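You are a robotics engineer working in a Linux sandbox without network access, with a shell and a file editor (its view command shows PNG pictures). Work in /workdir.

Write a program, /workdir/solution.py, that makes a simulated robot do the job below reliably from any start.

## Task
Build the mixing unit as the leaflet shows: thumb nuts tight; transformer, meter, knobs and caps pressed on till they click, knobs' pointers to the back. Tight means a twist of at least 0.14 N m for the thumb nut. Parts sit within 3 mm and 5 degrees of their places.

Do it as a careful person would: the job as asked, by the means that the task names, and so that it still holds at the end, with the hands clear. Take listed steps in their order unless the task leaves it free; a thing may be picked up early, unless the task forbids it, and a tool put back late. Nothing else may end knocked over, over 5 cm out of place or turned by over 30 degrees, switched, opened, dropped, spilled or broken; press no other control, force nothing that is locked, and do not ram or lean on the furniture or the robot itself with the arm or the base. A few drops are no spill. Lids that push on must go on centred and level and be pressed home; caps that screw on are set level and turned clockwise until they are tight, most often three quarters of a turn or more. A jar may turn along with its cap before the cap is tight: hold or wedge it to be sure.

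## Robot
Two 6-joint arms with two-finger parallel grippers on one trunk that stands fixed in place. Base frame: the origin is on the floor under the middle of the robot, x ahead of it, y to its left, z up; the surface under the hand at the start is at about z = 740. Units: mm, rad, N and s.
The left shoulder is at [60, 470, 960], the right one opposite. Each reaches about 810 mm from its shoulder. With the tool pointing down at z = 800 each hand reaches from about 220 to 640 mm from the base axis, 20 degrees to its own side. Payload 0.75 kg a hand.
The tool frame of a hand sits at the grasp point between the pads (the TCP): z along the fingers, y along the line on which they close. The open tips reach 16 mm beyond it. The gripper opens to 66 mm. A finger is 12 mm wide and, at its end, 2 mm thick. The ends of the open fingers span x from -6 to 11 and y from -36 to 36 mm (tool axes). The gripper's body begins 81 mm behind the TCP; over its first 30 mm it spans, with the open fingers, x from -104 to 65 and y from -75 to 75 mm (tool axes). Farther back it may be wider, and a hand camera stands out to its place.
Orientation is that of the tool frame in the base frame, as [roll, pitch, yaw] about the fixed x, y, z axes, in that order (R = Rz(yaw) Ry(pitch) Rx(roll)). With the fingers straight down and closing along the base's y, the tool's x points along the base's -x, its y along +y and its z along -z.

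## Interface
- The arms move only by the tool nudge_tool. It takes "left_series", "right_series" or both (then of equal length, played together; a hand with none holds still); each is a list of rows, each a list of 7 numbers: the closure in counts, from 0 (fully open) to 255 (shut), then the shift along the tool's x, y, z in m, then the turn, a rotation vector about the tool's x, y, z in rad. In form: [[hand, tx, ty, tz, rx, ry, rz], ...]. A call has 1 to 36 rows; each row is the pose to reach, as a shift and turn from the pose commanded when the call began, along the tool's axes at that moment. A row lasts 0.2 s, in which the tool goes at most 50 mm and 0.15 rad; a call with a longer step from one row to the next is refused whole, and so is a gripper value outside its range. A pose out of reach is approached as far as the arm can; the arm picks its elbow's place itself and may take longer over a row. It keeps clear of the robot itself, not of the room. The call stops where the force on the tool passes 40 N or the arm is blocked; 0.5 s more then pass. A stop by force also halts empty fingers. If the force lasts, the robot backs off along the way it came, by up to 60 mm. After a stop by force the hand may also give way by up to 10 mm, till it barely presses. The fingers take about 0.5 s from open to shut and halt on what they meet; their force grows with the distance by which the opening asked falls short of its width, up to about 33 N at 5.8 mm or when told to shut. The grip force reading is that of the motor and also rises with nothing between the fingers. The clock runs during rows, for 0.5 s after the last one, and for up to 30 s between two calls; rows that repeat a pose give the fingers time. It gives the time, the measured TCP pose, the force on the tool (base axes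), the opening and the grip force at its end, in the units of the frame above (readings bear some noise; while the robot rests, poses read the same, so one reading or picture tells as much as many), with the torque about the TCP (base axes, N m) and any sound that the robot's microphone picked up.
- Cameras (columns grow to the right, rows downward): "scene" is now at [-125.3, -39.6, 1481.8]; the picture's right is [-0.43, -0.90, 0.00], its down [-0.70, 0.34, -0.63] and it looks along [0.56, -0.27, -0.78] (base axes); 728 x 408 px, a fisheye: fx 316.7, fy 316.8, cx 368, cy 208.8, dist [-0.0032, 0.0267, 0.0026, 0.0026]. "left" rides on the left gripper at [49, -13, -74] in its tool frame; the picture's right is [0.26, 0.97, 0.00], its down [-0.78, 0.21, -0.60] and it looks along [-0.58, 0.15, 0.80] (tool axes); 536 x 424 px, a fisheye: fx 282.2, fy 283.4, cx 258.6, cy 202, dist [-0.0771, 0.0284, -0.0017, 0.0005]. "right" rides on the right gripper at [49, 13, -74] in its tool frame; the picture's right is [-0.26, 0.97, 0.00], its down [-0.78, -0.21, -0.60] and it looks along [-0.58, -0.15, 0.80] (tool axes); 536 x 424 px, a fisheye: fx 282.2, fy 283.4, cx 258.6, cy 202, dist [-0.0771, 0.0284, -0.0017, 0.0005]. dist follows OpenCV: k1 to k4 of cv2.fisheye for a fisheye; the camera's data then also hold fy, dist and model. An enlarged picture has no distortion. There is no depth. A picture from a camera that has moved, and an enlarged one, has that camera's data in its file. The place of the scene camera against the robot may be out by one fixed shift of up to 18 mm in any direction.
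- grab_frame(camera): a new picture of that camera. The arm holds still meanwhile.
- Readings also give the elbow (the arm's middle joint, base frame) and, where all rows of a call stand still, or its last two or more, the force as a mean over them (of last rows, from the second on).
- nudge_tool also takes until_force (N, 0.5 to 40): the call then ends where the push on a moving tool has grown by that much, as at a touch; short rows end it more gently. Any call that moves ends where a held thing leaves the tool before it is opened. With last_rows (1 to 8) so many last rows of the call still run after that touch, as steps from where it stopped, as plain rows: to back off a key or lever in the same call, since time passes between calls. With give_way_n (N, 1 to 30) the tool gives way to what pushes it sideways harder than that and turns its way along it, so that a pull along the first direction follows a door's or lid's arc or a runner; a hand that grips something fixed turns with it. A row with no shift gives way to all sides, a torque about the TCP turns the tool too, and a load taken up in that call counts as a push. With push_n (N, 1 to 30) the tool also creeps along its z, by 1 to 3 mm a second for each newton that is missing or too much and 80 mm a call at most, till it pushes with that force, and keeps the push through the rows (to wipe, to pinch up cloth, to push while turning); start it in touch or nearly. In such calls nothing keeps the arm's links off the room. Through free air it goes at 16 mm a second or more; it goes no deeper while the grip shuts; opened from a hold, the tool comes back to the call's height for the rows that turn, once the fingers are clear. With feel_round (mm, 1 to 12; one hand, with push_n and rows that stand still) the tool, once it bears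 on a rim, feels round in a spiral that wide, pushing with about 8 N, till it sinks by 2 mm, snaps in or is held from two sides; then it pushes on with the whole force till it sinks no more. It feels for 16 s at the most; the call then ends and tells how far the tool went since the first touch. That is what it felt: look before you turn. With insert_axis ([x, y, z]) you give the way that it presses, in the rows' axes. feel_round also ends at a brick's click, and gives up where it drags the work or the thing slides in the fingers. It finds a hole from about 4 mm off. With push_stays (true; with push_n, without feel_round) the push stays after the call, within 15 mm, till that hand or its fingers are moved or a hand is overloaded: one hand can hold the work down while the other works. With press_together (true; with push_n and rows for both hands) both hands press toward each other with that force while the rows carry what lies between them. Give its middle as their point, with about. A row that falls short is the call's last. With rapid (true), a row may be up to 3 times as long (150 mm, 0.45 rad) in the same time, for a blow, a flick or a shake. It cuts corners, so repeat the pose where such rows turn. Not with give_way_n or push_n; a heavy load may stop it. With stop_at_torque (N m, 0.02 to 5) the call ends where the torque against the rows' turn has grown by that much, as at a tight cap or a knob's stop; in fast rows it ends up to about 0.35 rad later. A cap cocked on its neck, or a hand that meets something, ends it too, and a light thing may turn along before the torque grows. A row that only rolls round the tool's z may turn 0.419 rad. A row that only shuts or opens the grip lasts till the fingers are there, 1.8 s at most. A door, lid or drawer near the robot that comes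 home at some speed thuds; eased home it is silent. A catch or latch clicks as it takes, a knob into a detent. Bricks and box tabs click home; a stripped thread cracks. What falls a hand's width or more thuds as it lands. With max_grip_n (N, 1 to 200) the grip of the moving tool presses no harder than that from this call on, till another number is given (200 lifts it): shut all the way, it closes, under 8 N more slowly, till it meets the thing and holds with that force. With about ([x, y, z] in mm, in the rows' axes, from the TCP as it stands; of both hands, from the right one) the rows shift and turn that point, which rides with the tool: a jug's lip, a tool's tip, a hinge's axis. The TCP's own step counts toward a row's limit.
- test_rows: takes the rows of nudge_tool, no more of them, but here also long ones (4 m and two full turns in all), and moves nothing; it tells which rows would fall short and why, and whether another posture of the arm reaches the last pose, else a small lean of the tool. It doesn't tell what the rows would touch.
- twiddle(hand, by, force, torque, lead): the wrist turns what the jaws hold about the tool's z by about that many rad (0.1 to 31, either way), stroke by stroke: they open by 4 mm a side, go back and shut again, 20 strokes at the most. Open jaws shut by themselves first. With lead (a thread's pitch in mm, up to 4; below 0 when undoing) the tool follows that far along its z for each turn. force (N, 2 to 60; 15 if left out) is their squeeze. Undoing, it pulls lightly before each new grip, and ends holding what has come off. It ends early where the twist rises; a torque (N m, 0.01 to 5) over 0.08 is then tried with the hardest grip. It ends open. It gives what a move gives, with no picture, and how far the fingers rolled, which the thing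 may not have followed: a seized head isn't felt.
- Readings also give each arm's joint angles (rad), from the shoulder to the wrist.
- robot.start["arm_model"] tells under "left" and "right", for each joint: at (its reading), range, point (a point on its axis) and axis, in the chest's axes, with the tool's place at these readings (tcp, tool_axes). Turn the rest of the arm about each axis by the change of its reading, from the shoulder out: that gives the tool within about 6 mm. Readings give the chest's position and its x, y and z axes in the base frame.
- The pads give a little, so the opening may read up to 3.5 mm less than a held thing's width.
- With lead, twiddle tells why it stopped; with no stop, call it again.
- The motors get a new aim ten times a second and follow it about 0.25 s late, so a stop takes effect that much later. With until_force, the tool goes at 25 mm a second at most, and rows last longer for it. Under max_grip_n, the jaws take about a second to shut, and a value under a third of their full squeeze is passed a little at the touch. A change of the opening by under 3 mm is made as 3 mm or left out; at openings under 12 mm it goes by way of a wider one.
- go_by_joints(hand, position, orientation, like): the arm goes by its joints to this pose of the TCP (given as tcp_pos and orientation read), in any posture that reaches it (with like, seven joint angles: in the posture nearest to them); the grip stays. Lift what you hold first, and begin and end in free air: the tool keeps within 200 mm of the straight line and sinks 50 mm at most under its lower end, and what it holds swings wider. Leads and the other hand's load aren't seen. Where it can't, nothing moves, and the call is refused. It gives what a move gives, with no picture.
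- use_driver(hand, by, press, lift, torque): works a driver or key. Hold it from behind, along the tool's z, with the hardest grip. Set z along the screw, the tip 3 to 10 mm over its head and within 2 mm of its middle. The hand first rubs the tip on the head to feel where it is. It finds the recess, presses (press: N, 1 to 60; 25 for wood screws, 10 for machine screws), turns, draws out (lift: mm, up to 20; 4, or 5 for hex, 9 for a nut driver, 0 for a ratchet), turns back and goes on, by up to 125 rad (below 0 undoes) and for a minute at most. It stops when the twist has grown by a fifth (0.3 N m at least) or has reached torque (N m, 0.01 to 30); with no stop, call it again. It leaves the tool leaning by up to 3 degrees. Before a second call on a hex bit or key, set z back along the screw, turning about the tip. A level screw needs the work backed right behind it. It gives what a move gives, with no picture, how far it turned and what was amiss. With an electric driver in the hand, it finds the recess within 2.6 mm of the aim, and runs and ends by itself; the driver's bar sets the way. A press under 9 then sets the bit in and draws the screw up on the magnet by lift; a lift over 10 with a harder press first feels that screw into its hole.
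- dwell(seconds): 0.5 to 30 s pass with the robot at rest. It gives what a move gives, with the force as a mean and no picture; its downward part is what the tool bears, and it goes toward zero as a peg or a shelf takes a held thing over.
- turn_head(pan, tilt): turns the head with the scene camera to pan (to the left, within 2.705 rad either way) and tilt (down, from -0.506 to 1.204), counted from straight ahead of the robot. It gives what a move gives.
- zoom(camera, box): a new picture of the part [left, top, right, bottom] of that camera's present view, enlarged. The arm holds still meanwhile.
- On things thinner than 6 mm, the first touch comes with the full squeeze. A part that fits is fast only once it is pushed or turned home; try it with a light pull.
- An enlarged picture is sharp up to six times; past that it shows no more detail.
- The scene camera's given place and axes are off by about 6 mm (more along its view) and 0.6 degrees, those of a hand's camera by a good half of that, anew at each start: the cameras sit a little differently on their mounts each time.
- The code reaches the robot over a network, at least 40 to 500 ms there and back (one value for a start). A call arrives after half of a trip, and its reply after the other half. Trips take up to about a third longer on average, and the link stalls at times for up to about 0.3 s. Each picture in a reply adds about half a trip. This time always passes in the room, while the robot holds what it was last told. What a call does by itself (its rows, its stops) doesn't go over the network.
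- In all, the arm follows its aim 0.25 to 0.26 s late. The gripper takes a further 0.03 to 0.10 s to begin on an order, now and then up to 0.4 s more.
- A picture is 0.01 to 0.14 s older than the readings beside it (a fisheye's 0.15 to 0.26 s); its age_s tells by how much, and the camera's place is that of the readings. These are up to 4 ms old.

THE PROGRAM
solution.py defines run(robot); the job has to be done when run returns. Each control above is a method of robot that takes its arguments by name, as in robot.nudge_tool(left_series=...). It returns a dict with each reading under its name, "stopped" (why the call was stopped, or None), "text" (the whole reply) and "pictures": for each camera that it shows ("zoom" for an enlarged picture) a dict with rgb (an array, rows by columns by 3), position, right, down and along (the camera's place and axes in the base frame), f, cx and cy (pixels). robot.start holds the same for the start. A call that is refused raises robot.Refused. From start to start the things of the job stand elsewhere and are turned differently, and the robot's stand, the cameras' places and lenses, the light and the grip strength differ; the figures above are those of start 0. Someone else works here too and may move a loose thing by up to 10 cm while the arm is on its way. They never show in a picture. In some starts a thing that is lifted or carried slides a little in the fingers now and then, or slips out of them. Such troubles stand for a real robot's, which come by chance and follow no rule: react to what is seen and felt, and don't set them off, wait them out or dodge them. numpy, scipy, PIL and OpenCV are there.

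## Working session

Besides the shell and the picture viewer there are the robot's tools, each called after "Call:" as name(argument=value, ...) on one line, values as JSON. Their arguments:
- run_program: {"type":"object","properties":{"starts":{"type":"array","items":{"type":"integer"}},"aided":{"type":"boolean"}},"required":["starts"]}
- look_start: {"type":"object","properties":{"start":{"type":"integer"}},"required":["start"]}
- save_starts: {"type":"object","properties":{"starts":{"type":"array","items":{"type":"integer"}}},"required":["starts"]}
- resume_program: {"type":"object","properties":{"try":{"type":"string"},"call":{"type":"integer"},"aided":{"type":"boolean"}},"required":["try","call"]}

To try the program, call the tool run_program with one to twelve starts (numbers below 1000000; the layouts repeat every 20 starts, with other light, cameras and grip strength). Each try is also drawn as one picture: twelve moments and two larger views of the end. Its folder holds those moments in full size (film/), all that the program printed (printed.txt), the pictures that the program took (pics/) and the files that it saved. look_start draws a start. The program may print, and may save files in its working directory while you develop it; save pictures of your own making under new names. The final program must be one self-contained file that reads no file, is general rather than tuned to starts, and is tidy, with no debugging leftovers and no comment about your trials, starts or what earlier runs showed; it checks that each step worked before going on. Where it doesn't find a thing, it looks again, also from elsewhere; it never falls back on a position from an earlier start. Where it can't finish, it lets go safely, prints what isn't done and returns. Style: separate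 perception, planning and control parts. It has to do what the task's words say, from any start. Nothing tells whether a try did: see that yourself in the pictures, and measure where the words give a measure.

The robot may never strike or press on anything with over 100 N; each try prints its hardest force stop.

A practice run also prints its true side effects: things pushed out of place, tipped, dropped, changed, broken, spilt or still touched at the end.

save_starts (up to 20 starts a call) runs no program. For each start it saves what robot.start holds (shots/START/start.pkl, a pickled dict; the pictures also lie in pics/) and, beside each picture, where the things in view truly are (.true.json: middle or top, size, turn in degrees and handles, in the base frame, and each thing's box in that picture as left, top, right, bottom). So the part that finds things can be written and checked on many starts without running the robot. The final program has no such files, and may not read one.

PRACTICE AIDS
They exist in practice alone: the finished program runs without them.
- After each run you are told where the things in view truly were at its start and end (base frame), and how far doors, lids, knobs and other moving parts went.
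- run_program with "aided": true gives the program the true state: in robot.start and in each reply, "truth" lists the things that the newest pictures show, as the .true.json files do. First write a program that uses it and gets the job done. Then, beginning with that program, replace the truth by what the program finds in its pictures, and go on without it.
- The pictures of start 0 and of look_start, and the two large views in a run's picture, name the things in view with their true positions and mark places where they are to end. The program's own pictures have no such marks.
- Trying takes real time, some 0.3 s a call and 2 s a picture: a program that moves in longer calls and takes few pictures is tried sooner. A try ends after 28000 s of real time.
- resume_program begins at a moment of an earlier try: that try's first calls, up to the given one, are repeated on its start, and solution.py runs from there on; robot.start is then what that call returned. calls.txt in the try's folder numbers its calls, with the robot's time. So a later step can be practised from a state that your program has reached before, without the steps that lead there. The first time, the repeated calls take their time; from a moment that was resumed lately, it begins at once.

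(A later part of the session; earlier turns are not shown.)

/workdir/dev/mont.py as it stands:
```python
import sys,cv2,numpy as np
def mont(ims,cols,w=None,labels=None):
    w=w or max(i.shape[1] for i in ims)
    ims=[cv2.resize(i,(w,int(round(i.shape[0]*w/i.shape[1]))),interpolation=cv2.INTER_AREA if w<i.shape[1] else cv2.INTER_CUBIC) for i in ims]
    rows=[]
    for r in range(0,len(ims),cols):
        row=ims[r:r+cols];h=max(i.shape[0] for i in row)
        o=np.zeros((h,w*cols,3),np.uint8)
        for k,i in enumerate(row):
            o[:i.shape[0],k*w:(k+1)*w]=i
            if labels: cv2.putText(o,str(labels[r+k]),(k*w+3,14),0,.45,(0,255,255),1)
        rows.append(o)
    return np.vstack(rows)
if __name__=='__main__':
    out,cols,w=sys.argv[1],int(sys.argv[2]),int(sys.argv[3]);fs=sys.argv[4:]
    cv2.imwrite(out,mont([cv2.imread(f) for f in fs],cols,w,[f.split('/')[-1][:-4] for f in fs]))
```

Call:
run_program(starts=[162,165,171,166], aided=true)

```text
start 162: the program ran to its end; ended at 942 s after 457 calls; force stops 0; side effects: none; picture: runs/035_start162/film.png
truly, at the start (base frame, mm): circuit board middle [584.0, 57.0, 771.0], turned -90.0 degrees; mixing unit panel middle [579.0, -548.0, 766.0], turned -90.0 degrees; copper transformer middle [362.0, 188.0, 760.0], turned 95.0 degrees; level meter middle [452.0, 191.0, 760.0], turned 114.0 degrees; gain knob middle [441.0, -554.0, 756.0], turned 96.0 degrees; fader cap middle [322.0, -633.0, 747.0], turned -160.0 degrees; thumb nut middle [373.0, 36.0, 754.0], turned 95.0 degrees; gain knob middle [344.0, -518.0, 756.0], turned -84.0 degrees; fader cap middle [410.0, -662.0, 755.0], turned 123.0 degrees; thumb nut middle [348.0, 114.0, 754.0], turned 90.0 degrees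; gain knob middle [460.0, -674.0, 756.0], turned 43.0 degrees; fader cap middle [406.0, -489.0, 755.0], turned -76.0 degrees; thumb nut middle [426.0, 79.0, 754.0], turned -131.0 degrees; gain knob middle [399.0, -602.0, 756.0], turned -163.0 degrees; fader cap middle [450.0, -440.0, 755.0], turned -94.0 degrees; thumb nut middle [360.0, -16.0, 754.0], turned -178.0 degrees
truly, at the end (base frame, mm): circuit board middle [446.0, -247.0, 783.0], turned -92.0 degrees; mixing unit panel middle [547.0, -191.0, 807.0], turned -117.0 degrees; copper transformer middle [505.0, -223.0, 774.0], turned 51.0 degrees; level meter middle [471.0, -322.0, 779.0], turned -92.0 degrees; fader cap middle [322.0, -633.0, 747.0], turned -160.0 degrees; thumb nut middle [373.0, 36.0, 754.0], turned 95.0 degrees; gain knob middle [344.0, -518.0, 756.0], turned -84.0 degrees; fader cap middle [410.0, -662.0, 755.0], turned 123.0 degrees; thumb nut middle [348.0, 114.0, 754.0], turned 90.0 degrees; gain knob middle [460.0, -674.0, 756.0], turned 43.0 degrees; thumb nut middle [426.0, 79.0, 754.0], turned -131.0 degrees; gain knob middle [399.0, -602.0, 756.0], turned -163.0 degrees; thumb nut middle [360.0, -16.0, 754.0], turned -178.0 degrees; master knob middle [429.0, -16.0, 756.0], turned -143.0 degrees
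truly, parts that move: teal mailer front wall turns from 90 (shut) to 0 (open) degrees: 0 at the start, 0 to 0 on the way, 0 at the end; teal mailer left front ear turns from 90 (shut) to 0 (open) degrees: -0 at the start, -0 to -0 on the way, -0 at the end
Trouble: the meter is not where it was.
Trouble: the panel is not in the hand as it should be.
Trouble: the hand was stopped on its way.
Trouble: the panel is out of reach.
Trouble: the panel is not where it was.
Trouble: the panel is not where it was.
Trouble: the panel is not where it was.
Not done: the panel and the 14 steps after it.

start 165: the program ran to its end; ended at 1152 s after 649 calls; force stops 0; side effects: none; picture: runs/035_start165/film.png
truly, at the start (base frame, mm): circuit board middle [584.0, 107.0, 771.0], turned -90.0 degrees; mixing unit panel middle [579.0, -498.0, 766.0], turned -90.0 degrees; copper transformer middle [385.0, 194.0, 760.0], turned 180.0 degrees; level meter middle [435.0, 218.0, 760.0], turned -9.0 degrees; gain knob middle [446.0, -540.0, 756.0], turned 177.0 degrees; fader cap middle [457.0, -504.0, 755.0], turned -122.0 degrees; thumb nut middle [391.0, 238.0, 754.0], turned 170.0 degrees; gain knob middle [453.0, -400.0, 756.0], turned 80.0 degrees; fader cap middle [401.0, -652.0, 747.0], turned 51.0 degrees; thumb nut middle [380.0, 29.0, 754.0], turned -28.0 degrees; gain knob middle [352.0, -625.0, 756.0], turned -73.0 degrees; fader cap middle [398.0, -438.0, 755.0], turned -86.0 degrees; thumb nut middle [351.0, 233.0, 754.0], turned -6.0 degrees; gain knob middle [343.0, -565.0, 756.0], turned -171.0 degrees; fader cap middle [377.0, -490.0, 755.0], turned -14.0 degrees; thumb nut middle [350.0, 75.0, 754.0], turned -57.0 degrees
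truly, at the end (base frame, mm): circuit board middle [391.0, -185.0, 782.0], turned -94.0 degrees; mixing unit panel middle [391.0, -185.0, 807.0], turned -94.0 degrees; copper transformer middle [450.0, -163.0, 774.0], turned 146.0 degrees; level meter middle [413.0, -261.0, 778.0], turned -94.0 degrees; gain knob middle [446.0, -540.0, 756.0], turned 177.0 degrees; thumb nut middle [391.0, 238.0, 754.0], turned 170.0 degrees; fader cap middle [401.0, -652.0, 747.0], turned 51.0 degrees; thumb nut middle [475.0, -73.0, 802.0], turned -67.0 degrees; gain knob middle [352.0, -625.0, 756.0], turned -73.0 degrees; fader cap middle [398.0, -438.0, 755.0], turned -86.0 degrees; thumb nut middle [351.0, 233.0, 754.0], turned -6.0 degrees; gain knob middle [343.0, -565.0, 756.0], turned -171.0 degrees; fader cap middle [377.0, -490.0, 755.0], turned -14.0 degrees; thumb nut middle [350.0, 75.0, 754.0], turned -57.0 degrees; master knob middle [485.0, -30.0, 756.0], turned 166.0 degrees
truly, parts that move: teal mailer left front ear turns from 90 (shut) to 0 (open) degrees: -0 at the start, -0 to -0 on the way, -0 at the end; teal mailer front wall turns from 90 (shut) to 0 (open) degrees: 0 at the start, 0 to 0 on the way, 0 at the end; teal mailer right front ear turns from 90 (shut) to 0 (open) degrees: -0 at the start, -0 to -0 on the way, -0 at the end
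Trouble: the fingers have slipped off the thumb nut.
Trouble: the fingers have slipped off the thumb nut.
Trouble: the fingers have slipped off the thumb nut.
Trouble: the fingers have slipped off the thumb nut.
Trouble: the fingers have slipped off the thumb nut.
Trouble: the fingers have slipped off the thumb nut.
Not done: the thumb nut at [ 77. 117.] and the 13 steps after it.

start 171: the program ran to its end; ended at 993 s after 542 calls; force stops 0; side effects: none; picture: runs/035_start171/film.png
truly, at the start (base frame, mm): circuit board middle [484.0, 107.0, 771.0], turned -90.0 degrees; mixing unit panel middle [479.0, -498.0, 766.0], turned -90.0 degrees; copper transformer middle [371.0, 195.0, 760.0], turned 11.0 degrees; level meter middle [372.0, 119.0, 760.0], turned -35.0 degrees; gain knob middle [265.0, -655.0, 750.0], turned -174.0 degrees; fader cap middle [306.0, -643.0, 754.0], turned 40.0 degrees; thumb nut middle [414.0, 251.0, 749.0], turned 55.0 degrees; gain knob middle [346.0, -572.0, 756.0], turned 150.0 degrees; fader cap middle [312.0, -506.0, 755.0], turned -111.0 degrees; thumb nut middle [323.0, 103.0, 754.0], turned -12.0 degrees; gain knob middle [269.0, -558.0, 756.0], turned 170.0 degrees; fader cap middle [264.0, -596.0, 755.0], turned -107.0 degrees; thumb nut middle [293.0, 176.0, 754.0], turned -54.0 degrees; gain knob middle [264.0, -511.0, 756.0], turned -114.0 degrees; fader cap middle [349.0, -469.0, 755.0], turned -107.0 degrees; thumb nut middle [300.0, 259.0, 750.0], turned 8.0 degrees
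truly, at the end (base frame, mm): circuit board middle [378.0, -218.0, 783.0], turned -93.0 degrees; mixing unit panel middle [378.0, -217.0, 809.0], turned -93.0 degrees; copper transformer middle [437.0, -195.0, 774.0], turned -49.0 degrees; level meter middle [402.0, -293.0, 779.0], turned -93.0 degrees; gain knob middle [265.0, -655.0, 750.0], turned -174.0 degrees; fader cap middle [306.0, -645.0, 753.0], turned 45.0 degrees; thumb nut middle [414.0, 251.0, 749.0], turned 55.0 degrees; gain knob middle [346.0, -572.0, 756.0], turned 150.0 degrees; fader cap middle [312.0, -506.0, 755.0], turned -111.0 degrees; thumb nut middle [460.0, -105.0, 801.0], turned -100.0 degrees; gain knob middle [269.0, -558.0, 756.0], turned 170.0 degrees; fader cap middle [264.0, -596.0, 755.0], turned -107.0 degrees; thumb nut middle [293.0, 176.0, 754.0], turned -54.0 degrees; gain knob middle [264.0, -511.0, 756.0], turned -114.0 degrees; fader cap middle [349.0, -469.0, 755.0], turned -107.0 degrees; thumb nut middle [300.0, 259.0, 750.0], turned 8.0 degrees
Trouble: the fingers have slipped off the thumb nut.
Trouble: the fingers have slipped off the thumb nut.
Trouble: the fingers have slipped off the thumb nut.
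Trouble: the fingers have slipped off the thumb nut.
Trouble: the fingers have slipped off the thumb nut.
Trouble: the fingers have slipped off the thumb nut.
Not done: the thumb nut at [ 77. 117.] and the 13 steps after it.
Trouble: the hand was stopped on its way.

start 166: the program ran to its end; ended at 732 s after 391 calls; force stops 0; side effects: none; picture: runs/035_start166/film.png
truly, at the start (base frame, mm): circuit board middle [534.0, -43.0, 771.0], turned -90.0 degrees; mixing unit panel middle [529.0, -648.0, 766.0], turned -90.0 degrees; copper transformer middle [296.0, -14.0, 760.0], turned 95.0 degrees; level meter middle [445.0, 99.0, 758.0], turned -153.0 degrees; gain knob middle [270.0, -790.0, 750.0], turned 113.0 degrees; fader cap middle [379.0, -658.0, 755.0], turned -107.0 degrees; thumb nut middle [424.0, -54.0, 754.0], turned 115.0 degrees; gain knob middle [389.0, -533.0, 756.0], turned -98.0 degrees; fader cap middle [404.0, -776.0, 755.0], turned 10.0 degrees; thumb nut middle [510.0, 103.0, 750.0], turned 178.0 degrees; gain knob middle [303.0, -677.0, 756.0], turned 69.0 degrees; fader cap middle [384.0, -727.0, 755.0], turned -124.0 degrees; thumb nut middle [372.0, -57.0, 754.0], turned -65.0 degrees; gain knob middle [340.0, -604.0, 756.0], turned -128.0 degrees; fader cap middle [294.0, -544.0, 755.0], turned 129.0 degrees; thumb nut middle [381.0, 52.0, 754.0], turned 46.0 degrees
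truly, at the end (base frame, mm): circuit board middle [469.0, -348.0, 783.0], turned -90.0 degrees; mixing unit panel middle [588.0, -289.0, 800.0], turned -93.0 degrees; copper transformer middle [528.0, -322.0, 774.0], turned 45.0 degrees; level meter middle [497.0, -422.0, 779.0], turned -90.0 degrees; gain knob middle [270.0, -790.0, 750.0], turned 113.0 degrees; fader cap middle [379.0, -658.0, 755.0], turned -107.0 degrees; thumb nut middle [424.0, -54.0, 754.0], turned 115.0 degrees; fader cap middle [404.0, -776.0, 755.0], turned 10.0 degrees; thumb nut middle [510.0, 103.0, 750.0], turned 178.0 degrees; gain knob middle [303.0, -677.0, 756.0], turned 69.0 degrees; fader cap middle [384.0, -727.0, 755.0], turned -124.0 degrees; thumb nut middle [372.0, -57.0, 754.0], turned -65.0 degrees; gain knob middle [340.0, -604.0, 756.0], turned -128.0 degrees; fader cap middle [294.0, -544.0, 755.0], turned 129.0 degrees; thumb nut middle [381.0, 52.0, 754.0], turned 46.0 degrees; master knob middle [386.0, -176.0, 756.0], turned 62.0 degrees
truly, parts that move: teal mailer front wall turns from 90 (shut) to 0 (open) degrees: 0 at the start, 0 to 0 on the way, 0 at the end; teal mailer left front ear turns from 90 (shut) to 0 (open) degrees: -0 at the start, -0 to -0 on the way, -0 at the end
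Trouble: the arm was stopped on its way.
Trouble: the panel is not in the hand as it should be.
Trouble: the hand was stopped on its way.
Trouble: the panel is not where it was.
Trouble: the panel is not where it was.
Trouble: the panel is not where it was.
Trouble: the panel is not where it was.
Not done: the panel and the 14 steps after it.
```

```bash
cd /workdir; dev/t 035
```

```text
== 035_start162 [457 1052s] END 5 dips 11 relays 4
  step 3 [183 350s] TROUBLE the meter is not where it was
  step 5 [408 682s] TROUBLE the panel is not in the hand as it should be
  step 5 [412 704s]    >> nudge_tool stopped in row 6 (right hand): the held thing left the tool; the commanded pose is now the measured one
  step 5 [412 704s] TROUBLE the hand was stopped on its way
  step 5 [419 777s] TROUBLE the panel is out of reach
  step 5 [428 862s] TROUBLE the panel is not where it was
  step 5 [439 937s] TROUBLE the panel is not where it was
  step 5 [450 1003s] TROUBLE the panel is not where it was
Not done: the panel and the 14 steps after it.
== 035_start165 [649 1136s] END 6 dips 8 relays 2
  step 6 [490 759s]    >> nudge_tool stopped in row 6 (right hand): the held thing left the tool; the commanded pose is now the measured one
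  step 6 [490 759s] TROUBLE the fingers have slipped off the thumb nut
  step 6 [515 798s]    >> nudge_tool stopped in row 11 (right hand): the held thing left the tool; the commanded pose is now the measured one
  step 6 [515 798s] TROUBLE the fingers have slipped off the thumb nut
  step 6 [568 893s]    >> nudge_tool stopped in row 6 (right hand): the held thing left the tool; the commanded pose is now the measured one
  step 6 [568 893s] TROUBLE the fingers have slipped off the thumb nut
  step 6 [593 964s]    >> nudge_tool stopped in row 11 (right hand): the held thing left the tool; the commanded pose is now the measured one
  step 6 [593 964s] TROUBLE the fingers have slipped off the thumb nut
  step 6 [616 1028s]    >> nudge_tool stopped in row 12 (right hand): the held thing left the tool; the commanded pose is now the measured one
  step 6 [616 1028s] TROUBLE the fingers have slipped off the thumb nut
  step 6 [641 1099s]    >> nudge_tool stopped in row 7 (right hand): the held thing left the tool; the commanded pose is now the measured one
  step 6 [641 1099s] TROUBLE the fingers have slipped off the thumb nut
Not done: the thumb nut at [ 77. 117.] and the 13 steps after it.
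== 035_start166 [391 731s] END 5 dips 6 relays 2
  step 4 [259 415s]    >> nudge_tool stopped in row 9 (right hand): the held thing left the tool; the commanded pose is now the measured one
  step 4 [259 415s] TROUBLE the arm was stopped on its way
  step 5 [341 541s] TROUBLE the panel is not in the hand as it should be
  step 5 [344 557s]    >> nudge_tool stopped in row 6 (right hand): the held thing left the tool; the commanded pose is now the measured one
  step 5 [344 557s] TROUBLE the hand was stopped on its way
  step 5 [354 591s] TROUBLE the panel is not where it was
  step 5 [364 626s] TROUBLE the panel is not where it was
  step 5 [374 664s] TROUBLE the panel is not where it was
  step 5 [384 700s] TROUBLE the panel is not where it was
Not done: the panel and the 14 steps after it.
== 035_start171 [542 882s] END 6 dips 6 relays 2
  step 6 [411 677s]    >> nudge_tool stopped in row 13 (right hand): the held thing left the tool; the commanded pose is now the measured one
  step 6 [411 677s] TROUBLE the fingers have slipped off the thumb nut
  step 6 [435 711s] TROUBLE the fingers have slipped off the thumb nut
  step 6 [458 750s]    >> nudge_tool stopped in row 10 (right hand): the held thing left the tool; the commanded pose is now the measured one
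  step 6 [458 750s] TROUBLE the fingers have slipped off the thumb nut
  step 6 [483 789s]    >> nudge_tool stopped in row 11 (right hand): the held thing left the tool; the commanded pose is now the measured one
  step 6 [483 789s] TROUBLE the fingers have slipped off the thumb nut
  step 6 [508 828s]    >> nudge_tool stopped in row 16 (right hand): the held thing left the tool; the commanded pose is now the measured one
  step 6 [508 828s] TROUBLE the fingers have slipped off the thumb nut
  step 6 [533 868s] TROUBLE the fingers have slipped off the thumb nut
  step 6 [534 870s]    >> nudge_tool stopped in row 5 (right hand): the held thing left the tool; the commanded pose is now the measured one
  step 6 [534 870s] TROUBLE the hand was stopped on its way
Not done: the thumb nut at [ 77. 117.] and the 13 steps after it.
```

```bash
cd /workdir; awk '/STEP 5/{p=1} p' runs/035_start162/out.txt | head -42 | cut -c1-210; echo; awk '/STEP 5/{p=1} p' runs/035_start166/out.txt | head -32 | cut -c1-210
```

```text
[329 540s] STEP 5 the panel
[329 540s] case needs 0
[329 540s] grip 0.2146547867354479 11.482473916745825
[332 543s]     sight panel [0.97] 615 [-0.46 -0.01  0.18  1.51  2.13  1.9 ]
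[334 545s]       settle [ 1.09 -0.62 -0.66 -0.   -0.06 -0.01] [ 0.    3.83  0.    0.   -6.05  0.  ]
[335 546s]       settle [-0.79  0.54 -0.59  0.06  0.04  0.07] [ 0.    2.98  0.    0.    4.61 -1.62]
[335 546s]     at grip [ 1.38 -0.81  1.69 -4.87 -3.25 -2.73]
[339 552s]     hold 0.91 [-0.22 -0.53  0.3  24.82 47.    0.98] 8.2
[341 554s]     hold 0.93 [ 0.03 -0.03 -0.02  7.38  8.76  4.99] 8.6
[344 560s]     hold 0.93 [ 0.08 -0.05 -0.14  0.27  8.38 -1.86] 8.6
[344 560s]     sight case [0.79] 636 [ 0.99 -0.44 -1.61  2.5   2.56 -1.73]
[346 563s]     hold 0.93 [-0.01  0.01 -0.02  0.18  0.48 -0.15] 8.6
[346 563s]     sight case [0.8] 635 [-0.1  -0.2  -1.42  3.25  0.13  1.83]
[347 565s]       settle [-0.75 -0.31 -0.55 -0.19  0.14  0.6 ] [ 0.    2.64  0.   -4.97  0.   -3.27]
[348 566s]       settle [ 0.01  0.19 -0.18  0.06  0.14 -0.24] [0.   1.66 0.   2.63 0.   0.  ]
[349 567s]       settle [-1.25 -0.08 -0.25 -0.07  0.36  0.35] [ 0.    0.    0.    0.    5.68 -2.77]
[350 568s]       settle [-0.13  0.62  0.05  0.12 -0.03  0.23] [ 0.    0.    0.    5.85  0.   -5.51]
[351 569s]       settle [ 0.42 -0.66 -0.42 -0.33 -0.01  0.09] [ 0.    1.64  0.   -8.81  0.    6.8 ]
[353 573s]       withheld 2.81 [1.54 1.19]
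[355 578s]     hold 0.91 [ 0.15  0.   -0.03 -0.63  6.37  4.11] 8.6
[355 578s]    dip (0, 0) [ 2.39  1.14 15.17  9.59 -3.18  2.51] [-6.9, -1.9, 15.2]
[357 581s]     hold 0.9 [-0.03  0.03 -0.04  0.36 -0.24  0.67] 8.6
[359 584s]     hold 0.9 [-0.01 -0.02 -0.02 -0.24  1.41 -0.14] 8.6
[359 584s]     sight case [0.79] 614 [ 0.43  1.04  0.65  7.87 -2.59 -2.25]
[360 587s]       settle [-0.79 -0.25 -0.74 -0.26  0.34  0.37] [ 0.    3.24  0.   -3.83  3.55  0.  ]
[361 588s]       settle [ 0.75  0.17  0.25 -0.03 -0.22 -0.04] [ 0.    0.    0.    0.   -4.38  0.  ]
[362 589s]       settle [-0.64  0.17 -0.19 -0.27  0.18  0.37] [ 0.    0.    0.    0.    0.   -5.07]
[363 590s]       settle [-0.6   0.18 -0.23 -0.27  0.18  0.37] [ 0.    1.56  0.    0.    0.   -4.84]
[364 591s]       settle [-0.77  0.29 -0.13 -0.1   0.34 -0.07] [ 0.    0.    0.    4.56  4.21 -2.75]
[366 593s]       withheld 0.68 [ 0.69 -0.19]
[368 597s]     hold 0.92 [ 0.16 -0.01  0.09 -2.68 11.48  0.49] 8.2
[368 597s]    dip (0, 0) [ 1.75 -0.03 13.39  5.13 -0.28  5.23] [-2.3, -0.8, 9.1]
[370 600s]     hold 0.91 [-0.05  0.06 -0.13  0.93  0.39 -1.16] 8.2
[372 603s]     hold 0.91 [ 0.01 -0.04  0.08 -1.16  2.08  0.01] 8.2
[372 603s]     sight case [0.77] 622 [ 0.08 -0.03  0.47  6.78 -4.15  1.84]
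[373 606s]       settle [-0.44  0.42 -0.51 -0.15  0.11  0.08] [ 0.    3.57  0.    4.34  0.   -5.42]
[374 607s]       settle [ 0.66  0.71 -0.35 -0.07 -0.11 -0.54] [  5.71   0.     0.   -15.37   0.    24.54]
[375 608s]       settle [ 0.08  0.87 -0.38 -0.1  -0.06  0.1 ] [  5.25   0.     0.   -13.58   0.    16.75]
[376 609s]       settle [ 0.17  0.59 -0.38 -0.1  -0.06  0.11] [ 0.    2.63  0.    4.97  0.   -3.38]
[377 610s]       settle [ 0.43 -0.4  -0.25 -0.33 -0.21  0.07] [ 0.    0.    0.   -7.15  0.    5.65]
[379 613s]       withheld 0.61 [0.49 0.53]
[381 617s]     hold 0.91 [ 0.11 -0.02  0.04 -1.73  4.69 -1.62] 8.2

[300 471s] STEP 5 the panel
[300 471s] case needs 0
[300 471s] grip 0.21948645623339091 11.482473916745825
[303 475s]     sight panel [0.96] 582 [-0.35  0.07  0.41  1.92 -0.18  1.55]
[305 476s]       settle [ 0.23 -1.13  0.31 -0.06 -0.03  0.1 ] [ 0.   -1.73  0.   -3.67 -4.32 -2.37]
[305 476s]     at grip [-0.5   1.35 -0.88  4.66  2.36 -4.03]
[309 482s]     hold 0.88 [-0.07 -0.58  0.01 46.54 36.92 14.97] 8.7
[311 485s]     hold 0.91 [-0.02 -0.04  0.09  2.84  0.04  2.74] 8.7
[313 491s]     hold 0.9 [ 0.02 -0.05 -0.14  2.85  3.3   2.22] 8.7
[313 491s]     sight case [0.75] 585 [-0.03  0.1   0.4  -1.42 -0.94  1.39]
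[315 493s]     hold 0.91 [-0.02  0.02 -0.01  0.24  0.75  0.3 ] 8.7
[315 493s]     sight case [0.73] 570 [ 0.07 -0.85  0.4  -2.13 -2.28  2.14]
[316 495s]       settle [-1.7   0.52 -0.1  -0.16  0.13  0.63] [ 0.    0.    0.    0.    5.04 -5.56]
[317 496s]       settle [ 0.59 -1.12 -0.24 -0.43 -0.26  0.27] [ 0.    0.    0.   -6.97 -5.36  0.  ]
[318 497s]       settle [-0.32 -0.29 -0.39 -0.33  0.02  0.32] [ 0.    0.    0.   -4.41  0.    0.  ]
[319 498s]       settle [-0.32 -0.29 -0.39 -0.33  0.02  0.32] [ 0.    0.    0.   -4.41  0.    0.  ]
[320 500s]       settle [ 0.04 -0.35 -0.36 -0.23  0.08 -0.06] [ 0.    1.68  0.   -3.41  0.    2.89]
[322 502s]       withheld 0.81 [ 1.13 -0.85]
[324 505s]     hold 0.9 [ -0.14   0.15   0.07 -16.54 -40.27  16.77] 8.5
[324 505s]    dip (0, 0) [  2.01  -0.15  13.18  23.44 -33.01 -20.67] [0.0, 0.1, -1.7]
[326 508s]     hold 0.9 [ 0.12 -0.21  0.12 26.93 59.61 -0.42] 8.8
[328 511s]     hold 0.9 [-0.02  0.01  0.1   2.86  7.03  6.85] 8.8
[328 511s]     sight case [0.76] 556 [-0.13  0.93  0.54 -0.02 -1.68 -1.91]
[329 514s]       settle [ 0.74 -3.82 -0.99 -0.02  0.43 -1.21] [-9.15  7.14  0.    0.    0.    0.  ]
[330 517s]       settle [ 1.27 -3.35 -0.77 -0.2   0.33 -1.54] [ -5.09   3.73   0.   -10.52   0.    16.09]
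[331 519s]       settle [ 0.58 -2.81 -0.31 -0.18  0.16 -1.21] [ -3.62   0.     0.   -11.57   0.    13.78]
[332 520s]       settle [-0.61 -1.41 -0.25  0.06  0.15 -0.41] [-4.54  0.    0.    0.    5.22  0.  ]
[333 522s]       settle [ 0.26 -1.31 -0.35 -0.15 -0.07 -0.32] [  0.     0.     0.   -11.4    0.    11.78]
[335 526s]       withheld 2.23 [1.61 1.49]
[337 529s]     hold 0.89 [  -0.4     0.38    1.43 -138.73   72.33  -66.65] 7.5
[337 529s]    dip (0, 0) [-11.18   5.18  21.68 121.55  70.   106.42] [-4.4, 0.4, 3.4]
[339 532s]     hold 0.88 [  0.03  -0.26   0.09  49.14  36.82 -22.8 ] 7.9
```

```bash
cd /workdir; awk '/STEP 6/{p=1} p' runs/035_start165/out.txt | grep -v settle | head -60 | cut -c1-230
```

```text
[344 519s] STEP 6 the thumb nut at [ 77. 117.]
[344 519s] case needs 2
[349 524s]     view right ('thumb nut', 0.89, 81, array([371.5,  33.8, 756.4]), 0, 99, 119)
[349 524s] fit thumb nut 0.23 12
[353 527s]     track 0.87 [ 0.75  0.04  0.01  3.15 -6.63  6.62]
[355 529s]     at grip [ 0.37  0.29  0.73 -1.52 -0.22  0.13]
[360 534s]     hold 0.97 [-0.79 -0.16 -0.22  0.63  0.94 -0.13] 20.5
[365 538s]     hold 0.98 [-0.03  0.04  0.14  0.46 -0.77 -0.09] 20.5
[365 538s]     sight case [0.87] 112 [ -0.16   0.45   0.16  -8.72 -10.33  -9.26]
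[365 539s]     seat 0.66 60 [-0.03  1.08 -0.  ] [0.09 0.07 0.15]
[372 545s]       withheld 0.68 [-0.4  -0.48]
[373 546s]    dip (0, 0) sunk 0.72 [-0.13 -0.45  8.78  6.8   0.31  6.86] [-0.5, 0.1, 0.5]
[378 552s]     hold 0.97 [-0.02  0.01  0.03 -1.19 -0.35  0.24] 20.5
[378 552s]     sight case [0.85] 113 [ 0.21 -0.27  0.41 -8.6  -9.1  -0.07]
[378 552s]     seat 0.67 60 [-0.08  1.12 -0.  ] [0.09 0.07 0.15]
[385 558s]       withheld -1.04 [0.89 0.23]
[386 561s]    dip (0, 0) sunk 1.24 [ 0.96 -0.26  8.26  4.59  8.3   1.91] [-1.1, 0.2, -0.4]
[387 564s]    sunk [ 0.58  0.28  4.87  5.3   7.66 -0.23]
[390 567s]     hold 0.97 [-0.04  0.04  0.03 -2.59 -3.66  0.53] 20.5
[394 570s]     sight case [0.75] 154 [-0.24  0.28  0.53 -5.22 -5.52 -0.77]
[395 571s]    mounted thumb nut [0.93, 0.94, 0.94] [-0.67  1.01  4.94  0.35  1.48 -0.01] [([480.0, -80.0, 806.0], [799.0, 812.0], -28.0, 0)]
[406 588s]    stroke 0.9 [-0.18 -1.24 -0.55] 5.5 False [0.02, -0.02, 0.07] 20.9 2.8
[416 606s]    stroke 0.85 [-0.04 -1.5  -0.83] 5.5 False [0.03, -0.2, 0.04] 20.9 2.8
[426 623s]    stroke 0.88 [-0.   -1.67 -1.76] 5.5 False [0.07, -0.27, 0.02] 20.9 2.8
[435 637s]    >> nudge_tool stopped in row 5 (right hand): the torque grew by the amount asked; the commanded pose is now the measured one
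[435 637s]    stroke 0.89 [-0.02 -1.75 -2.56] 5.5 True [0.03, 0.04, -0.05] 20.9 -1.6
[450 665s]    tighten [0.0, 0.04, 0.02, 0.06, 0.04, 0.05, 0.04, 0.04]
[451 674s]    stroke 0.9 [ 0.25 -2.   -2.7 ] 5.1 False [0.01, 0.08, -0.01] 19.6 2.7
[461 698s]    stroke 0.9 [ 0.35 -2.46 -3.58] 5.5 False [0.11, -0.19, 0.05] 19.4 2.7
[470 721s]    stroke 0.9 [ 0.73 -2.55 -3.94] 5.5 False [0.0, 0.04, 0.0] 19.6 2.7
[480 745s]    stroke 0.92 [ 0.37 -2.67 -4.73] 5.5 False [-0.02, 0.02, 0.2] 18.7 2.7
[490 759s]    >> nudge_tool stopped in row 6 (right hand): the held thing left the tool; the commanded pose is now the measured one
[490 759s]    stroke 0.91 [ 0.13 -2.87 -5.2 ] 5.5 True [0.09, -0.04, -0.01] 0.0 -1.1
[490 759s] TROUBLE the fingers have slipped off the thumb nut
[498 768s]    refound case 0.84 [  1.52  -1.74  -0.02   0.06  -0.01 -14.12]
[498 771s] parts [('blue fader cap', [364.0, -484.0, 756.0], 0), ('red gain knob', [432.0, -535.0, 756.0], 0), ('red fader cap', [444.0, -499.0, 756.0], 0), ('blue gain knob', [329.0, -559.0, 756.0], 0), ('yellow fader cap', [380.
[498 771s] case needs 4
[501 776s]     sight case [0.85] 453 [-0.18  0.07 -0.17 -0.45 -7.42  0.47]
[502 777s]    mounted thumb nut [0.88, 0.88, 0.34] [-0.72  0.78  0.52  2.81 15.91  0.01] [([483.0, -83.0, 801.0], [794.0, 807.0], -56.0, 0)]
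[515 798s]    >> nudge_tool stopped in row 11 (right hand): the held thing left the tool; the commanded pose is now the measured one
[515 798s]    stroke 0.85 [-0.36 -0.99 -0.75] 5.5 True [0.11, -0.1, -0.04] 0.0 0.9
[515 798s] TROUBLE the fingers have slipped off the thumb nut
[523 809s]    refound case 0.83 [  6.05   6.49  -0.02   0.05  -0.   -38.04]
[523 811s] parts [('blue fader cap', [364.0, -484.0, 756.0], 0), ('red gain knob', [432.0, -535.0, 756.0], 0), ('red fader cap', [444.0, -499.0, 756.0], 0), ('blue gain knob', [329.0, -559.0, 756.0], 0), ('yellow fader cap', [380.
[523 811s] case needs 16
[526 816s]     sight case [0.85] 695 [ 0.21  0.6   0.36 -3.2  -5.62 -1.75]
[528 820s]    shove 3 [ 12.05 -16.06   2.32  -2.3  -14.27 -73.81] [5.6, -2.9, -3.4]
[529 824s]    shove 6 [ 11.5  -14.27   5.13   5.39   0.83 -68.54] [11.2, -2.3, 0.9]
[530 828s]    shove 9 [  9.06 -12.74   0.88  17.33   3.25 -61.29] [10.9, -1.2, -1.4]
[531 831s]    shove 13 [ -3.63   4.62   2.33  32.76  22.96 -10.12] [13.7, 2.3, -0.9]
[534 835s]     sight case [0.87] 694 [ -0.56  -6.79  -1.15  -1.32 -23.22   0.01]
[534 835s] case needs 0
[537 838s]     sight case [0.87] 441 [ -0.49  -0.54  -1.51  -0.08 -29.52   0.93]
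[538 839s]    mounted thumb nut [0.86, 0.86, 0.36] [-0.8   0.77  0.63 -2.81 11.05 -0.08] [([462.0, -74.0, 801.0], [794.0, 808.0], -62.0, 2)]
[551 857s]    >> nudge_tool stopped in row 5 (right hand): the torque grew by the amount asked; the commanded pose is now the measured one
[551 857s]    stroke 0.92 [-0.27 -0.7  -0.84] 5.4 True [0.12, -0.16, -0.02] 19.8 -1.5
[567 889s]    tighten [0.0, 0.09, 0.06, 0.01, 0.04, -0.02, -0.1, 0.0]
[568 893s]    >> nudge_tool stopped in row 6 (right hand): the held thing left the tool; the commanded pose is now the measured one
[568 893s]    stroke 0.93 [ 0.1  -1.45 -0.49] 5.2 True [0.08, -0.04, -0.01] 0.0 -0.7
[568 893s] TROUBLE the fingers have slipped off the thumb nut
```

```bash
cd /workdir; grep -l twiddle dev/*.py backup/*/*.py; grep -h -i twiddle runs/*/out.txt | cut -c1-260 | head -12; echo; awk '/STEP 5/{p=1} p' runs/035_start162/out.txt | grep -v settle | sed -n 24,60p | cut -c1-170; echo; awk '/STEP 5/{p=1} p' runs/035_start166/out.txt | sed -n 33,44p | cut -c1-170
```

```text
dev/e14.py
[509 113s]    >> twiddle fingers rolled: 6.283 | strokes: 5
[512 152s]    >> twiddle fingers rolled: 6.283 | strokes: 4
[515 207s]    >> twiddle fingers rolled: 6.283 | strokes: 4

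[379 613s]       withheld 0.61 [0.49 0.53]
[381 617s]     hold 0.91 [ 0.11 -0.02  0.04 -1.73  4.69 -1.62] 8.2
[381 617s]    dip (0.9, 0) [ 1.96  0.51 12.78  1.25  1.17 -1.89] [-4.1, -0.9, 8.5]
[383 620s]     hold 0.91 [-0.07  0.08 -0.07 -2.2   0.33 -0.16] 8.2
[385 624s]     hold 0.92 [ 0.02 -0.05  0.02 -0.83  2.43 -1.43] 8.2
[385 624s]     sight case [0.76] 621 [ 0.    0.01  0.63  6.59 -3.58  0.02]
[387 627s]       withheld 0.01 [ 1.18 -0.27]
[389 631s]     hold 0.92 [ 0.14  0.02  0.02 -1.98 13.51 -0.49] 8.2
[389 631s]    dip (-0.9, 0) [-1.71 -0.59  5.46 -7.58 16.05 -0.29] [0.6, 0.1, -4.2]
[391 635s]     hold 0.9 [ -0.11   0.35  -0.08 -71.11 -10.65  16.35] 7.6
[391 635s]    sunk [-1.58 -0.63  8.04 63.86 -0.48  0.22]
[393 639s]     hold 0.93 [  0.19  -0.38   0.21  74.99  46.22 -14.96] 8.2
[395 643s]     hold 0.9 [-0.04 -0.04  0.16  6.62  1.46  9.92] 8.6
[395 643s]     sight case [0.76] 634 [ 0.09  0.06  0.52  7.31 -3.31 -0.5 ]
[402 664s]       withheld 1.25 [0.9  1.87]
[404 668s]     hold 0.9 [  -0.84    0.39    2.02 -140.27   77.52  -65.36] 7.3
[404 668s]    dip (0, 0.9) [-10.37   6.15  20.43 103.47  64.14 106.68] [-1.3, -1.3, 2.1]
[406 673s]     hold 0.94 [  0.01  -0.28   0.16  55.21  37.1  -32.78] 7.9
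[408 682s]     hold 0.34 [ -1.08   0.89  -3.8  100.61 144.27 100.37] 7.6
[408 682s] TROUBLE the panel is not in the hand as it should be
[411 696s]     hold 0.34 [  0.78   1.01  -1.85  21.66 -10.23 -16.16] 7.6
[412 704s]    >> nudge_tool stopped in row 6 (right hand): the held thing left the tool; the commanded pose is now the measured one
[412 704s] TROUBLE the hand was stopped on its way
[419 751s]    refound case 0.62 [-0.87 -1.01 -0.02  0.03 -0.01  0.18]
[419 762s]    refound panel 0.61 [-139.56 -266.49    0.02   -0.      0.   3140.25]
[419 777s] parts [('yellow fader cap', [415.0, -666.0, 756.0], 0), ('blue gain knob', [404.0, -606.0, 756.0], 0), ('red gain knob', [446.0, -558.0, 757.0], 0), ('yellow g
[419 777s] case needs 0
[419 777s] TROUBLE the panel is out of reach
[424 826s]    refound case 0.62 [ 0.   -0.01 -0.02  0.04 -0.01 -0.07]
[424 832s]    refound panel 0.84 [-42.95 -32.13   0.     0.    -0.   -12.19]
[424 847s] parts [('yellow fader cap', [415.0, -666.0, 756.0], 0), ('blue gain knob', [404.0, -606.0, 756.0], 0), ('red gain knob', [446.0, -558.0, 757.0], 0), ('yellow g
[424 847s] case needs 0
[424 847s] grip 0.4143826141832569 11.482473916745825
[428 862s]     sight panel [0.18, 0.18] 586 [-17.04 -29.88   8.96  12.19  -2.28  10.89]
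[428 862s] TROUBLE the panel is not where it was
[435 904s]    refound case 0.62 [-0.   -0.01 -0.02  0.04 -0.01 -0.02]
[435 910s]    refound panel 0.81 [-45.38  31.83   0.     0.     0.    10.93]

[341 541s]     hold 0.3 [ -0.96   0.68  -2.8   45.67  54.31 -96.63] 7.5
[341 541s] TROUBLE the panel is not in the hand as it should be
[343 551s]     hold 0.33 [ -1.88   0.94  -1.28  96.8  166.1   89.19] 7.5
[344 557s]    >> nudge_tool stopped in row 6 (right hand): the held thing left the tool; the commanded pose is now the measured one
[344 557s] TROUBLE the hand was stopped on its way
[351 564s]    refound case 0.77 [ 0.38 -0.41 -0.01  0.04 -0.04 -2.49]
[351 575s]    refound panel 0.4 [-31.76 299.18   0.04   0.     0.01  -3.97]
[351 582s] parts [('red fader cap', [380.0, -657.0, 756.0], 89), ('blue fader cap', [295.0, -543.0, 756.0], 0), ('blue gain knob', [342.0, -603.0, 756.0], 0), ('green gai
[351 582s] case needs 0
[351 582s] grip 0.21955681534078636 11.482473916745825
[354 591s]     sight panel [0.18, 0.12] 617 [ 2.76 -8.94  0.69  1.   -1.8  -0.49]
[354 591s] TROUBLE the panel is not where it was
```

```bash
cd /workdir; grep -h -E "stroke|tighten" runs/034_start140/out.txt | cut -c1-200 | head -40; sed -n '/def screw_down/,/def shove/p' runs/034_start140/solution.py
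```

```text
[374 606s]    stroke 0.91 [ 0.71 -0.64 -0.23] 5.5 True [0.03, -0.01, -0.01] 21.4 21.4
[383 625s]    stroke 0.93 [ 0.14 -0.59 -1.01] 5.5 True [0.14, -0.04, 0.03] 21.4 21.4
[392 643s]    stroke 0.91 [ 0.35 -0.76 -1.5 ] 5.5 True [0.03, -0.05, 0.06] 21.4 21.4
[401 662s]    stroke 0.93 [ 0.18 -0.9  -2.38] 5.5 True [0.1, -0.05, 0.06] 21.3 21.3
[408 678s]    stroke 0.91 [ 0.17 -0.6  -2.8 ] 5.5 True [0.04, -0.17, -0.04] 21.3 20.7
[417 700s]    stroke 0.89 [ 0.28 -0.62 -3.46] 5.5 True [0.1, 0.1, 0.02] 20.4 19.9
[426 721s]    stroke 0.9 [ 0.1  -0.62 -4.64] 5.5 True [0.1, -0.09, 0.15] 19.9 21.1
[443 753s]    tighten [0.0, 0.15, 0.18, 0.14, 0.07, 0.06, 0.09, 0.02, -0.09, 0.05]
[445 765s]    stroke 0.9 [-1.79  0.58 -4.9 ] 5.0 True [-0.14, 0.16, 0.1] 19.9 19.8
[455 780s]    tighten [0.0, 0.26, 0.33]
[520 854s]    stroke 0.86 [-0.11 -0.57 -0.15] 5.5 True [-0.1, 0.14, 0.09] 20.4 20.0
[529 869s]    stroke 0.92 [ 0.04 -0.48 -1.24] 5.5 True [-0.05, 0.14, 0.04] 20.1 19.9
[538 883s]    stroke 0.91 [ 0.09 -0.48 -1.56] 5.5 True [-0.06, 0.03, 0.04] 19.9 19.9
[547 899s]    stroke 0.93 [ 0.04 -0.42 -2.39] 5.5 True [-0.09, -0.01, 0.08] 19.9 19.9
[556 917s]    stroke 0.92 [ 0.1  -0.53 -3.19] 5.5 True [0.11, -0.1, 0.01] 19.9 19.9
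[565 933s]    stroke 0.88 [ 0.01 -0.67 -3.71] 5.5 True [0.12, 0.13, -0.01] 19.9 19.9
[574 949s]    stroke 0.92 [ 0.17 -0.73 -4.41] 5.5 True [0.03, 0.06, 0.02] 19.9 16.5
[583 964s]    stroke 0.86 [-5.17  0.02 -4.94] 5.5 False [0.03, -0.08, 0.08] 20.6 0.0
[595 981s]    tighten [0.0, 0.22, 0.29, 0.35]
[646 1043s]    stroke 0.91 [ 0.21 -0.67 -0.43] 5.5 True [0.01, 0.1, 0.04] 21.1 21.1
[655 1058s]    stroke 0.93 [-0.21 -0.75 -1.46] 5.5 True [0.05, -0.13, 0.03] 21.1 21.1
[664 1073s]    stroke 0.88 [-0.14 -0.84 -2.  ] 5.5 True [0.08, -0.08, -0.04] 21.1 21.1
[673 1087s]    stroke 0.89 [ 0.1  -0.66 -2.81] 5.5 True [0.02, 0.03, 0.03] 21.2 21.1
[682 1104s]    stroke 0.91 [ 0.12 -0.59 -3.29] 5.5 True [0.08, 0.09, -0.01] 21.2 21.2
[691 1120s]    stroke 0.89 [-0.66 -1.18 -4.17] 5.5 True [-0.04, 0.07, 0.04] 21.2 21.2
[700 1138s]    stroke 0.91 [-0.38 -1.11 -4.66] 5.5 True [0.08, 0.08, 0.03] 21.2 20.8
[709 1152s]    stroke 0.92 [-0.57 -0.87 -5.61] 5.5 False [-0.01, -0.13, 0.05] 20.7 0.0
[742 1210s]    stroke 0.92 [ 0.01 -0.25 -0.95] 5.4 False [-0.06, -0.1, 0.0] 21.2 0.0
[753 1223s]    tighten [0.0, 0.29, 0.24]
[826 1301s]    stroke 0.93 [ 0.32 -0.71  0.18] 5.5 True [0.07, -0.03, 0.01] 20.0 19.9
[835 1317s]    stroke 0.92 [ 0.28 -1.13 -0.67] 5.5 True [-0.17, 0.04, 0.07] 19.9 19.9
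[844 1332s]    stroke 0.92 [ 0.36 -0.79 -1.17] 5.5 True [0.02, -0.01, 0.0] 19.9 19.9
[853 1346s]    stroke 0.9 [ 0.09 -1.09 -2.26] 5.5 True [-0.12, 0.1, 0.03] 19.9 19.9
[862 1364s]    stroke 0.93 [ 0.33 -0.88 -2.62] 5.5 True [0.08, -0.03, 0.06] 19.9 19.9
[870 1382s]    stroke 0.91 [ 0.34 -0.58 -3.71] 5.5 True [0.02, 0.12, -0.01] 20.0 20.0
[879 1400s]    stroke 0.93 [ 0.43 -0.91 -4.02] 5.5 True [0.15, -0.12, 0.08] 19.9 19.4
[887 1413s]    stroke 0.9 [-1.49 -1.7  -4.92] 5.5 False [0.05, -0.1, 0.03] 21.2 0.0
[909 1463s]    tighten [0.0, 0.09, -0.02, -0.07, 0.03, 0.09, 0.12, 0.13, 0.2, 0.19, 0.21, 0.26, 0.29]
    def screw_down(self, nut):
        """Runs a nut down its stud in strokes, with so light a grip that the fingers slip once it bears; then tightens it."""
        arm, around, home = self.arm, self.bench.obstacles(), nut.centre
        wide_open = NUT.size[0] + 10

        def round_nut():
            return Grip(nut.centre - EZ * 4, heading(-arm.tool[:, 0]), 0.0, 0.0).G

        self.come_down(nut.centre - EZ * 4, wide_open, [0.0])
        slipped = False
        for stroke in range(18):
            arm.spin(round_nut(), nut.centre, free_turn(arm, round_nut(), nut.centre, -1, around))
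            fit = track(NUT, nut.T, self.close_up(nut.centre, 70), [3, 3, 1, 0.005, 0.005, 0.1], 4)
            if fit.score < 0.55:
                raise Trouble("the thumb nut is no longer between the fingers")
            nut.T = fit.T
            arm.settle(round_nut(), within=1.0, tries=2)
            if (slipped or stroke > 9) and abs(arm.shut() - NUT.size[0]) < 4 and self.tighten():
                arm.open_to(wide_open)
                return self.rise()
            width = arm.shut(SLIPPING_GRIP)
            if abs(width - NUT.size[0]) > 4:
                raise Trouble("the fingers did not close on the thumb nut")
            back = np.clip(home - nut.centre, (-3, -3, 0), (3, 3, 0)) * (1, 1, 0) - EZ * 0.7
            turn = free_turn(arm, arm.tool, nut.centre, 1, around)
            free = arm.spin(arm.tool, nut.centre, turn, back, stop_at_torque=0.45)
            slipped = not free or arm.reading("torque")[2] > 0.09 or arm.opening > width + 0.4
            log('   stroke', round(fit.score, 2), nut.centre - home, round(turn, 1), free, arm.reading('torque'), width, arm.opening)
            arm.open_to(wide_open)
            if not free:
                arm.swing(arm.calibration.joints_for(round_nut()))
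        raise Trouble("the thumb nut does not get tight")

    def tighten(self):
        """Twists on in small steps while something resists; gives whether it has withstood the full twist twice in a row."""
        torques = [0.0]
        while min(torques[-2:]) < TIGHT and len(torques) < (30 if max(torques[-6:]) > 0.1 else 8):
            torques.append(self.arm.twist(TWIST_STEP))
        log('   tighten', torques)
        return min(torques[-2:]) >= TIGHT

    def shove(self, case, goal):
```

```bash
cd /workdir; cat dev/e14.py; grep -l "fingers rolled" runs/*/out.txt; grep -B3 -A3 "fingers rolled" $(grep -l "fingers rolled" runs/*/out.txt | head -1) | cut -c1-250 | head -30; grep -n "NUT\b" src/c_things.py; sed -n '/^def nut_shape/,/^def /p' src/c_things.py; grep -n "PAD\b\|^TIP\|TAPER" src/f_kinematics.py src/g_cameras.py src/c_things.py | head
```

```text
TRIES = 2
def tr(*names): return [(t['name'], t['centre'], t['foot_top_z'], t['yaw'], t['tilt']) for t in RB.lasttruth if any(n in t['name'] for n in names)]
def run(robot):
    robot = wrapped(robot); j = resumed(robot, 'transformer'); j.troubled = False; b = j.bench
    b.parts = b.parts[:12] + [b.parts[15]]; b.doubts = []; b.panel.corners = grid([-90, 90], [-130, 130], [0])
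    try:
        b.right.back_off()
        assert j.attempt(j.seat_panel); b.right.sight(b.case); checkpoint('panel', j)
        log(tr('panel'))
        seat = NUT_SEATS[1]; hand = b.right
        part, plan = j.make_ready(seat)
        hand.take(part, plan.grip)
        T = hand.enter_part(seat, inv(j.case.T) @ plan.goal)
        j.T = T; checkpoint('nutin', j)
        hand.check_hold(); log(tr('nut'))
        hand.arm.sink(4, 3); log('sunk', difference(hand.arm.tool @ hand.hold, T) * SC)
        hand.check_hold(); log(tr('nut'))
        for k in range(3):
            log('q', hand.arm.joints)
            hand.arm.twiddle(6.28, lead=0.8, torque=0.2); log('q', hand.arm.joints, hand.arm.opening, difference(hand.arm.tool @ hand.hold, T) * SC)
            snap(hand.close_up(T[:3, 3], 70), [], 'tw'); log(tr('nut'))
    except Exception:
        log(traceback.format_exc())
runs/026_start106/out.txt
[508 68s]     hold 0.93 [ 0.09  0.12 -0.02 -1.44  3.61 -0.05] 19.8
[508 68s] [('thumb nut', [424.0, -54.0, 754.0], [748.0, 761.0], 115.0, 0), ('thumb nut', [510.0, 103.0, 750.0], [736.0, 765.0], 178.0, 90), ('thumb nut', [395.0, -508.0, 806.0], [799.0, 812.0], -117.0, 0), ('thumb nut', [381.0, 52.0, 754.0], [748.0, 
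[508 68s] q [-0.11  0.24  2.14 -0.02  0.75 -0.12]
[509 113s]    >> twiddle fingers rolled: 6.283 | strokes: 5
[509 113s] q [-0.11  0.24  2.17 -0.01  0.71 -0.15] 31.7 [-5.84  1.73 -2.67  6.99 -6.57 19.9 ]
[511 115s] [('thumb nut', [424.0, -54.0, 754.0], [748.0, 761.0], 115.0, 0), ('thumb nut', [510.0, 103.0, 750.0], [736.0, 765.0], 178.0, 90), ('thumb nut', [392.0, -506.0, 805.0], [798.0, 811.0], -155.0, 0), ('thumb nut', [381.0, 52.0, 754.0], [748.0,
[511 115s] q [-0.11  0.24  2.17 -0.02  0.71 -0.14]
[512 152s]    >> twiddle fingers rolled: 6.283 | strokes: 4
[512 152s] q [-0.1   0.24  2.18 -0.01  0.69 -0.17] 31.7 [ -6.54   4.03  -5.21   8.11 -12.8   47.78]
[514 153s] [('thumb nut', [424.0, -54.0, 754.0], [748.0, 761.0], 115.0, 0), ('thumb nut', [510.0, 103.0, 750.0], [736.0, 765.0], 178.0, 90), ('thumb nut', [388.0, -504.0, 804.0], [798.0, 811.0], -154.0, 0), ('thumb nut', [381.0, 52.0, 754.0], [748.0,
[514 153s] q [-0.1   0.24  2.18 -0.01  0.69 -0.17]
[515 207s]    >> twiddle fingers rolled: 6.283 | strokes: 4
[515 207s] q [-0.1   0.23  2.2  -0.02  0.68 -0.18] 65.5 [ -9.47   2.3   -5.26   5.82 -17.1   57.66]
[517 209s] [('thumb nut', [424.0, -54.0, 754.0], [748.0, 761.0], 115.0, 0), ('thumb nut', [510.0, 103.0, 750.0], [736.0, 765.0], 178.0, 90), ('thumb nut', [388.0, -505.0, 803.0], [797.0, 810.0], -153.0, 0), ('thumb nut', [381.0, 52.0, 754.0], [748.0,
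208:NUT = Kind("thumb nut", (21.55, 21.55, 13), ("orange", "yellow"), 0, nut_details, low=4)
214:KINDS = (NUT, TRANSFORMER, METER, MASTER, KNOB, CAP)
235:        bearer.add(*((case_shape(0.7), (0, 0, 0)) if self.kind is NUT else (board_shape(0.7), (0, 0, BOARD_LEVEL))))
246:NUT_SEATS = [Seat(NUT, None, at, ON_PANEL, STUD_TOP) for at in STUDS]
src/c_things.py:252:TIP = 17.5
src/c_things.py:253:PAD = np.array([3.0, 0.0, TIP])
src/c_things.py:254:FULL_OPENING, TAPER = 66.0, 0.099
src/c_things.py:259:    return np.array([x - 0.75 + 0.0043 * z, side * (opening / 2 + 0.14 + TAPER * (16 - z) + 0.008 * x + outward), z])
```

```bash
cd /workdir; ls runs/035_start166/ov | tail -12 | tr '\n' ' '; python3 dev/mont.py /tmp/r63.png 3 536 runs/035_start166/ov/03{15_hold,24_hold,28_hold,37_hold,39_hold,41_hold}.jpg
```

```text
0324_hold.jpg 0326_hold.jpg 0328_hold.jpg 0328_sight.jpg 0337_hold.jpg 0339_hold.jpg 0341_hold.jpg 0343_hold.jpg 0354_sight.jpg 0364_sight.jpg 0374_sight.jpg 0384_sight.jpg 
```

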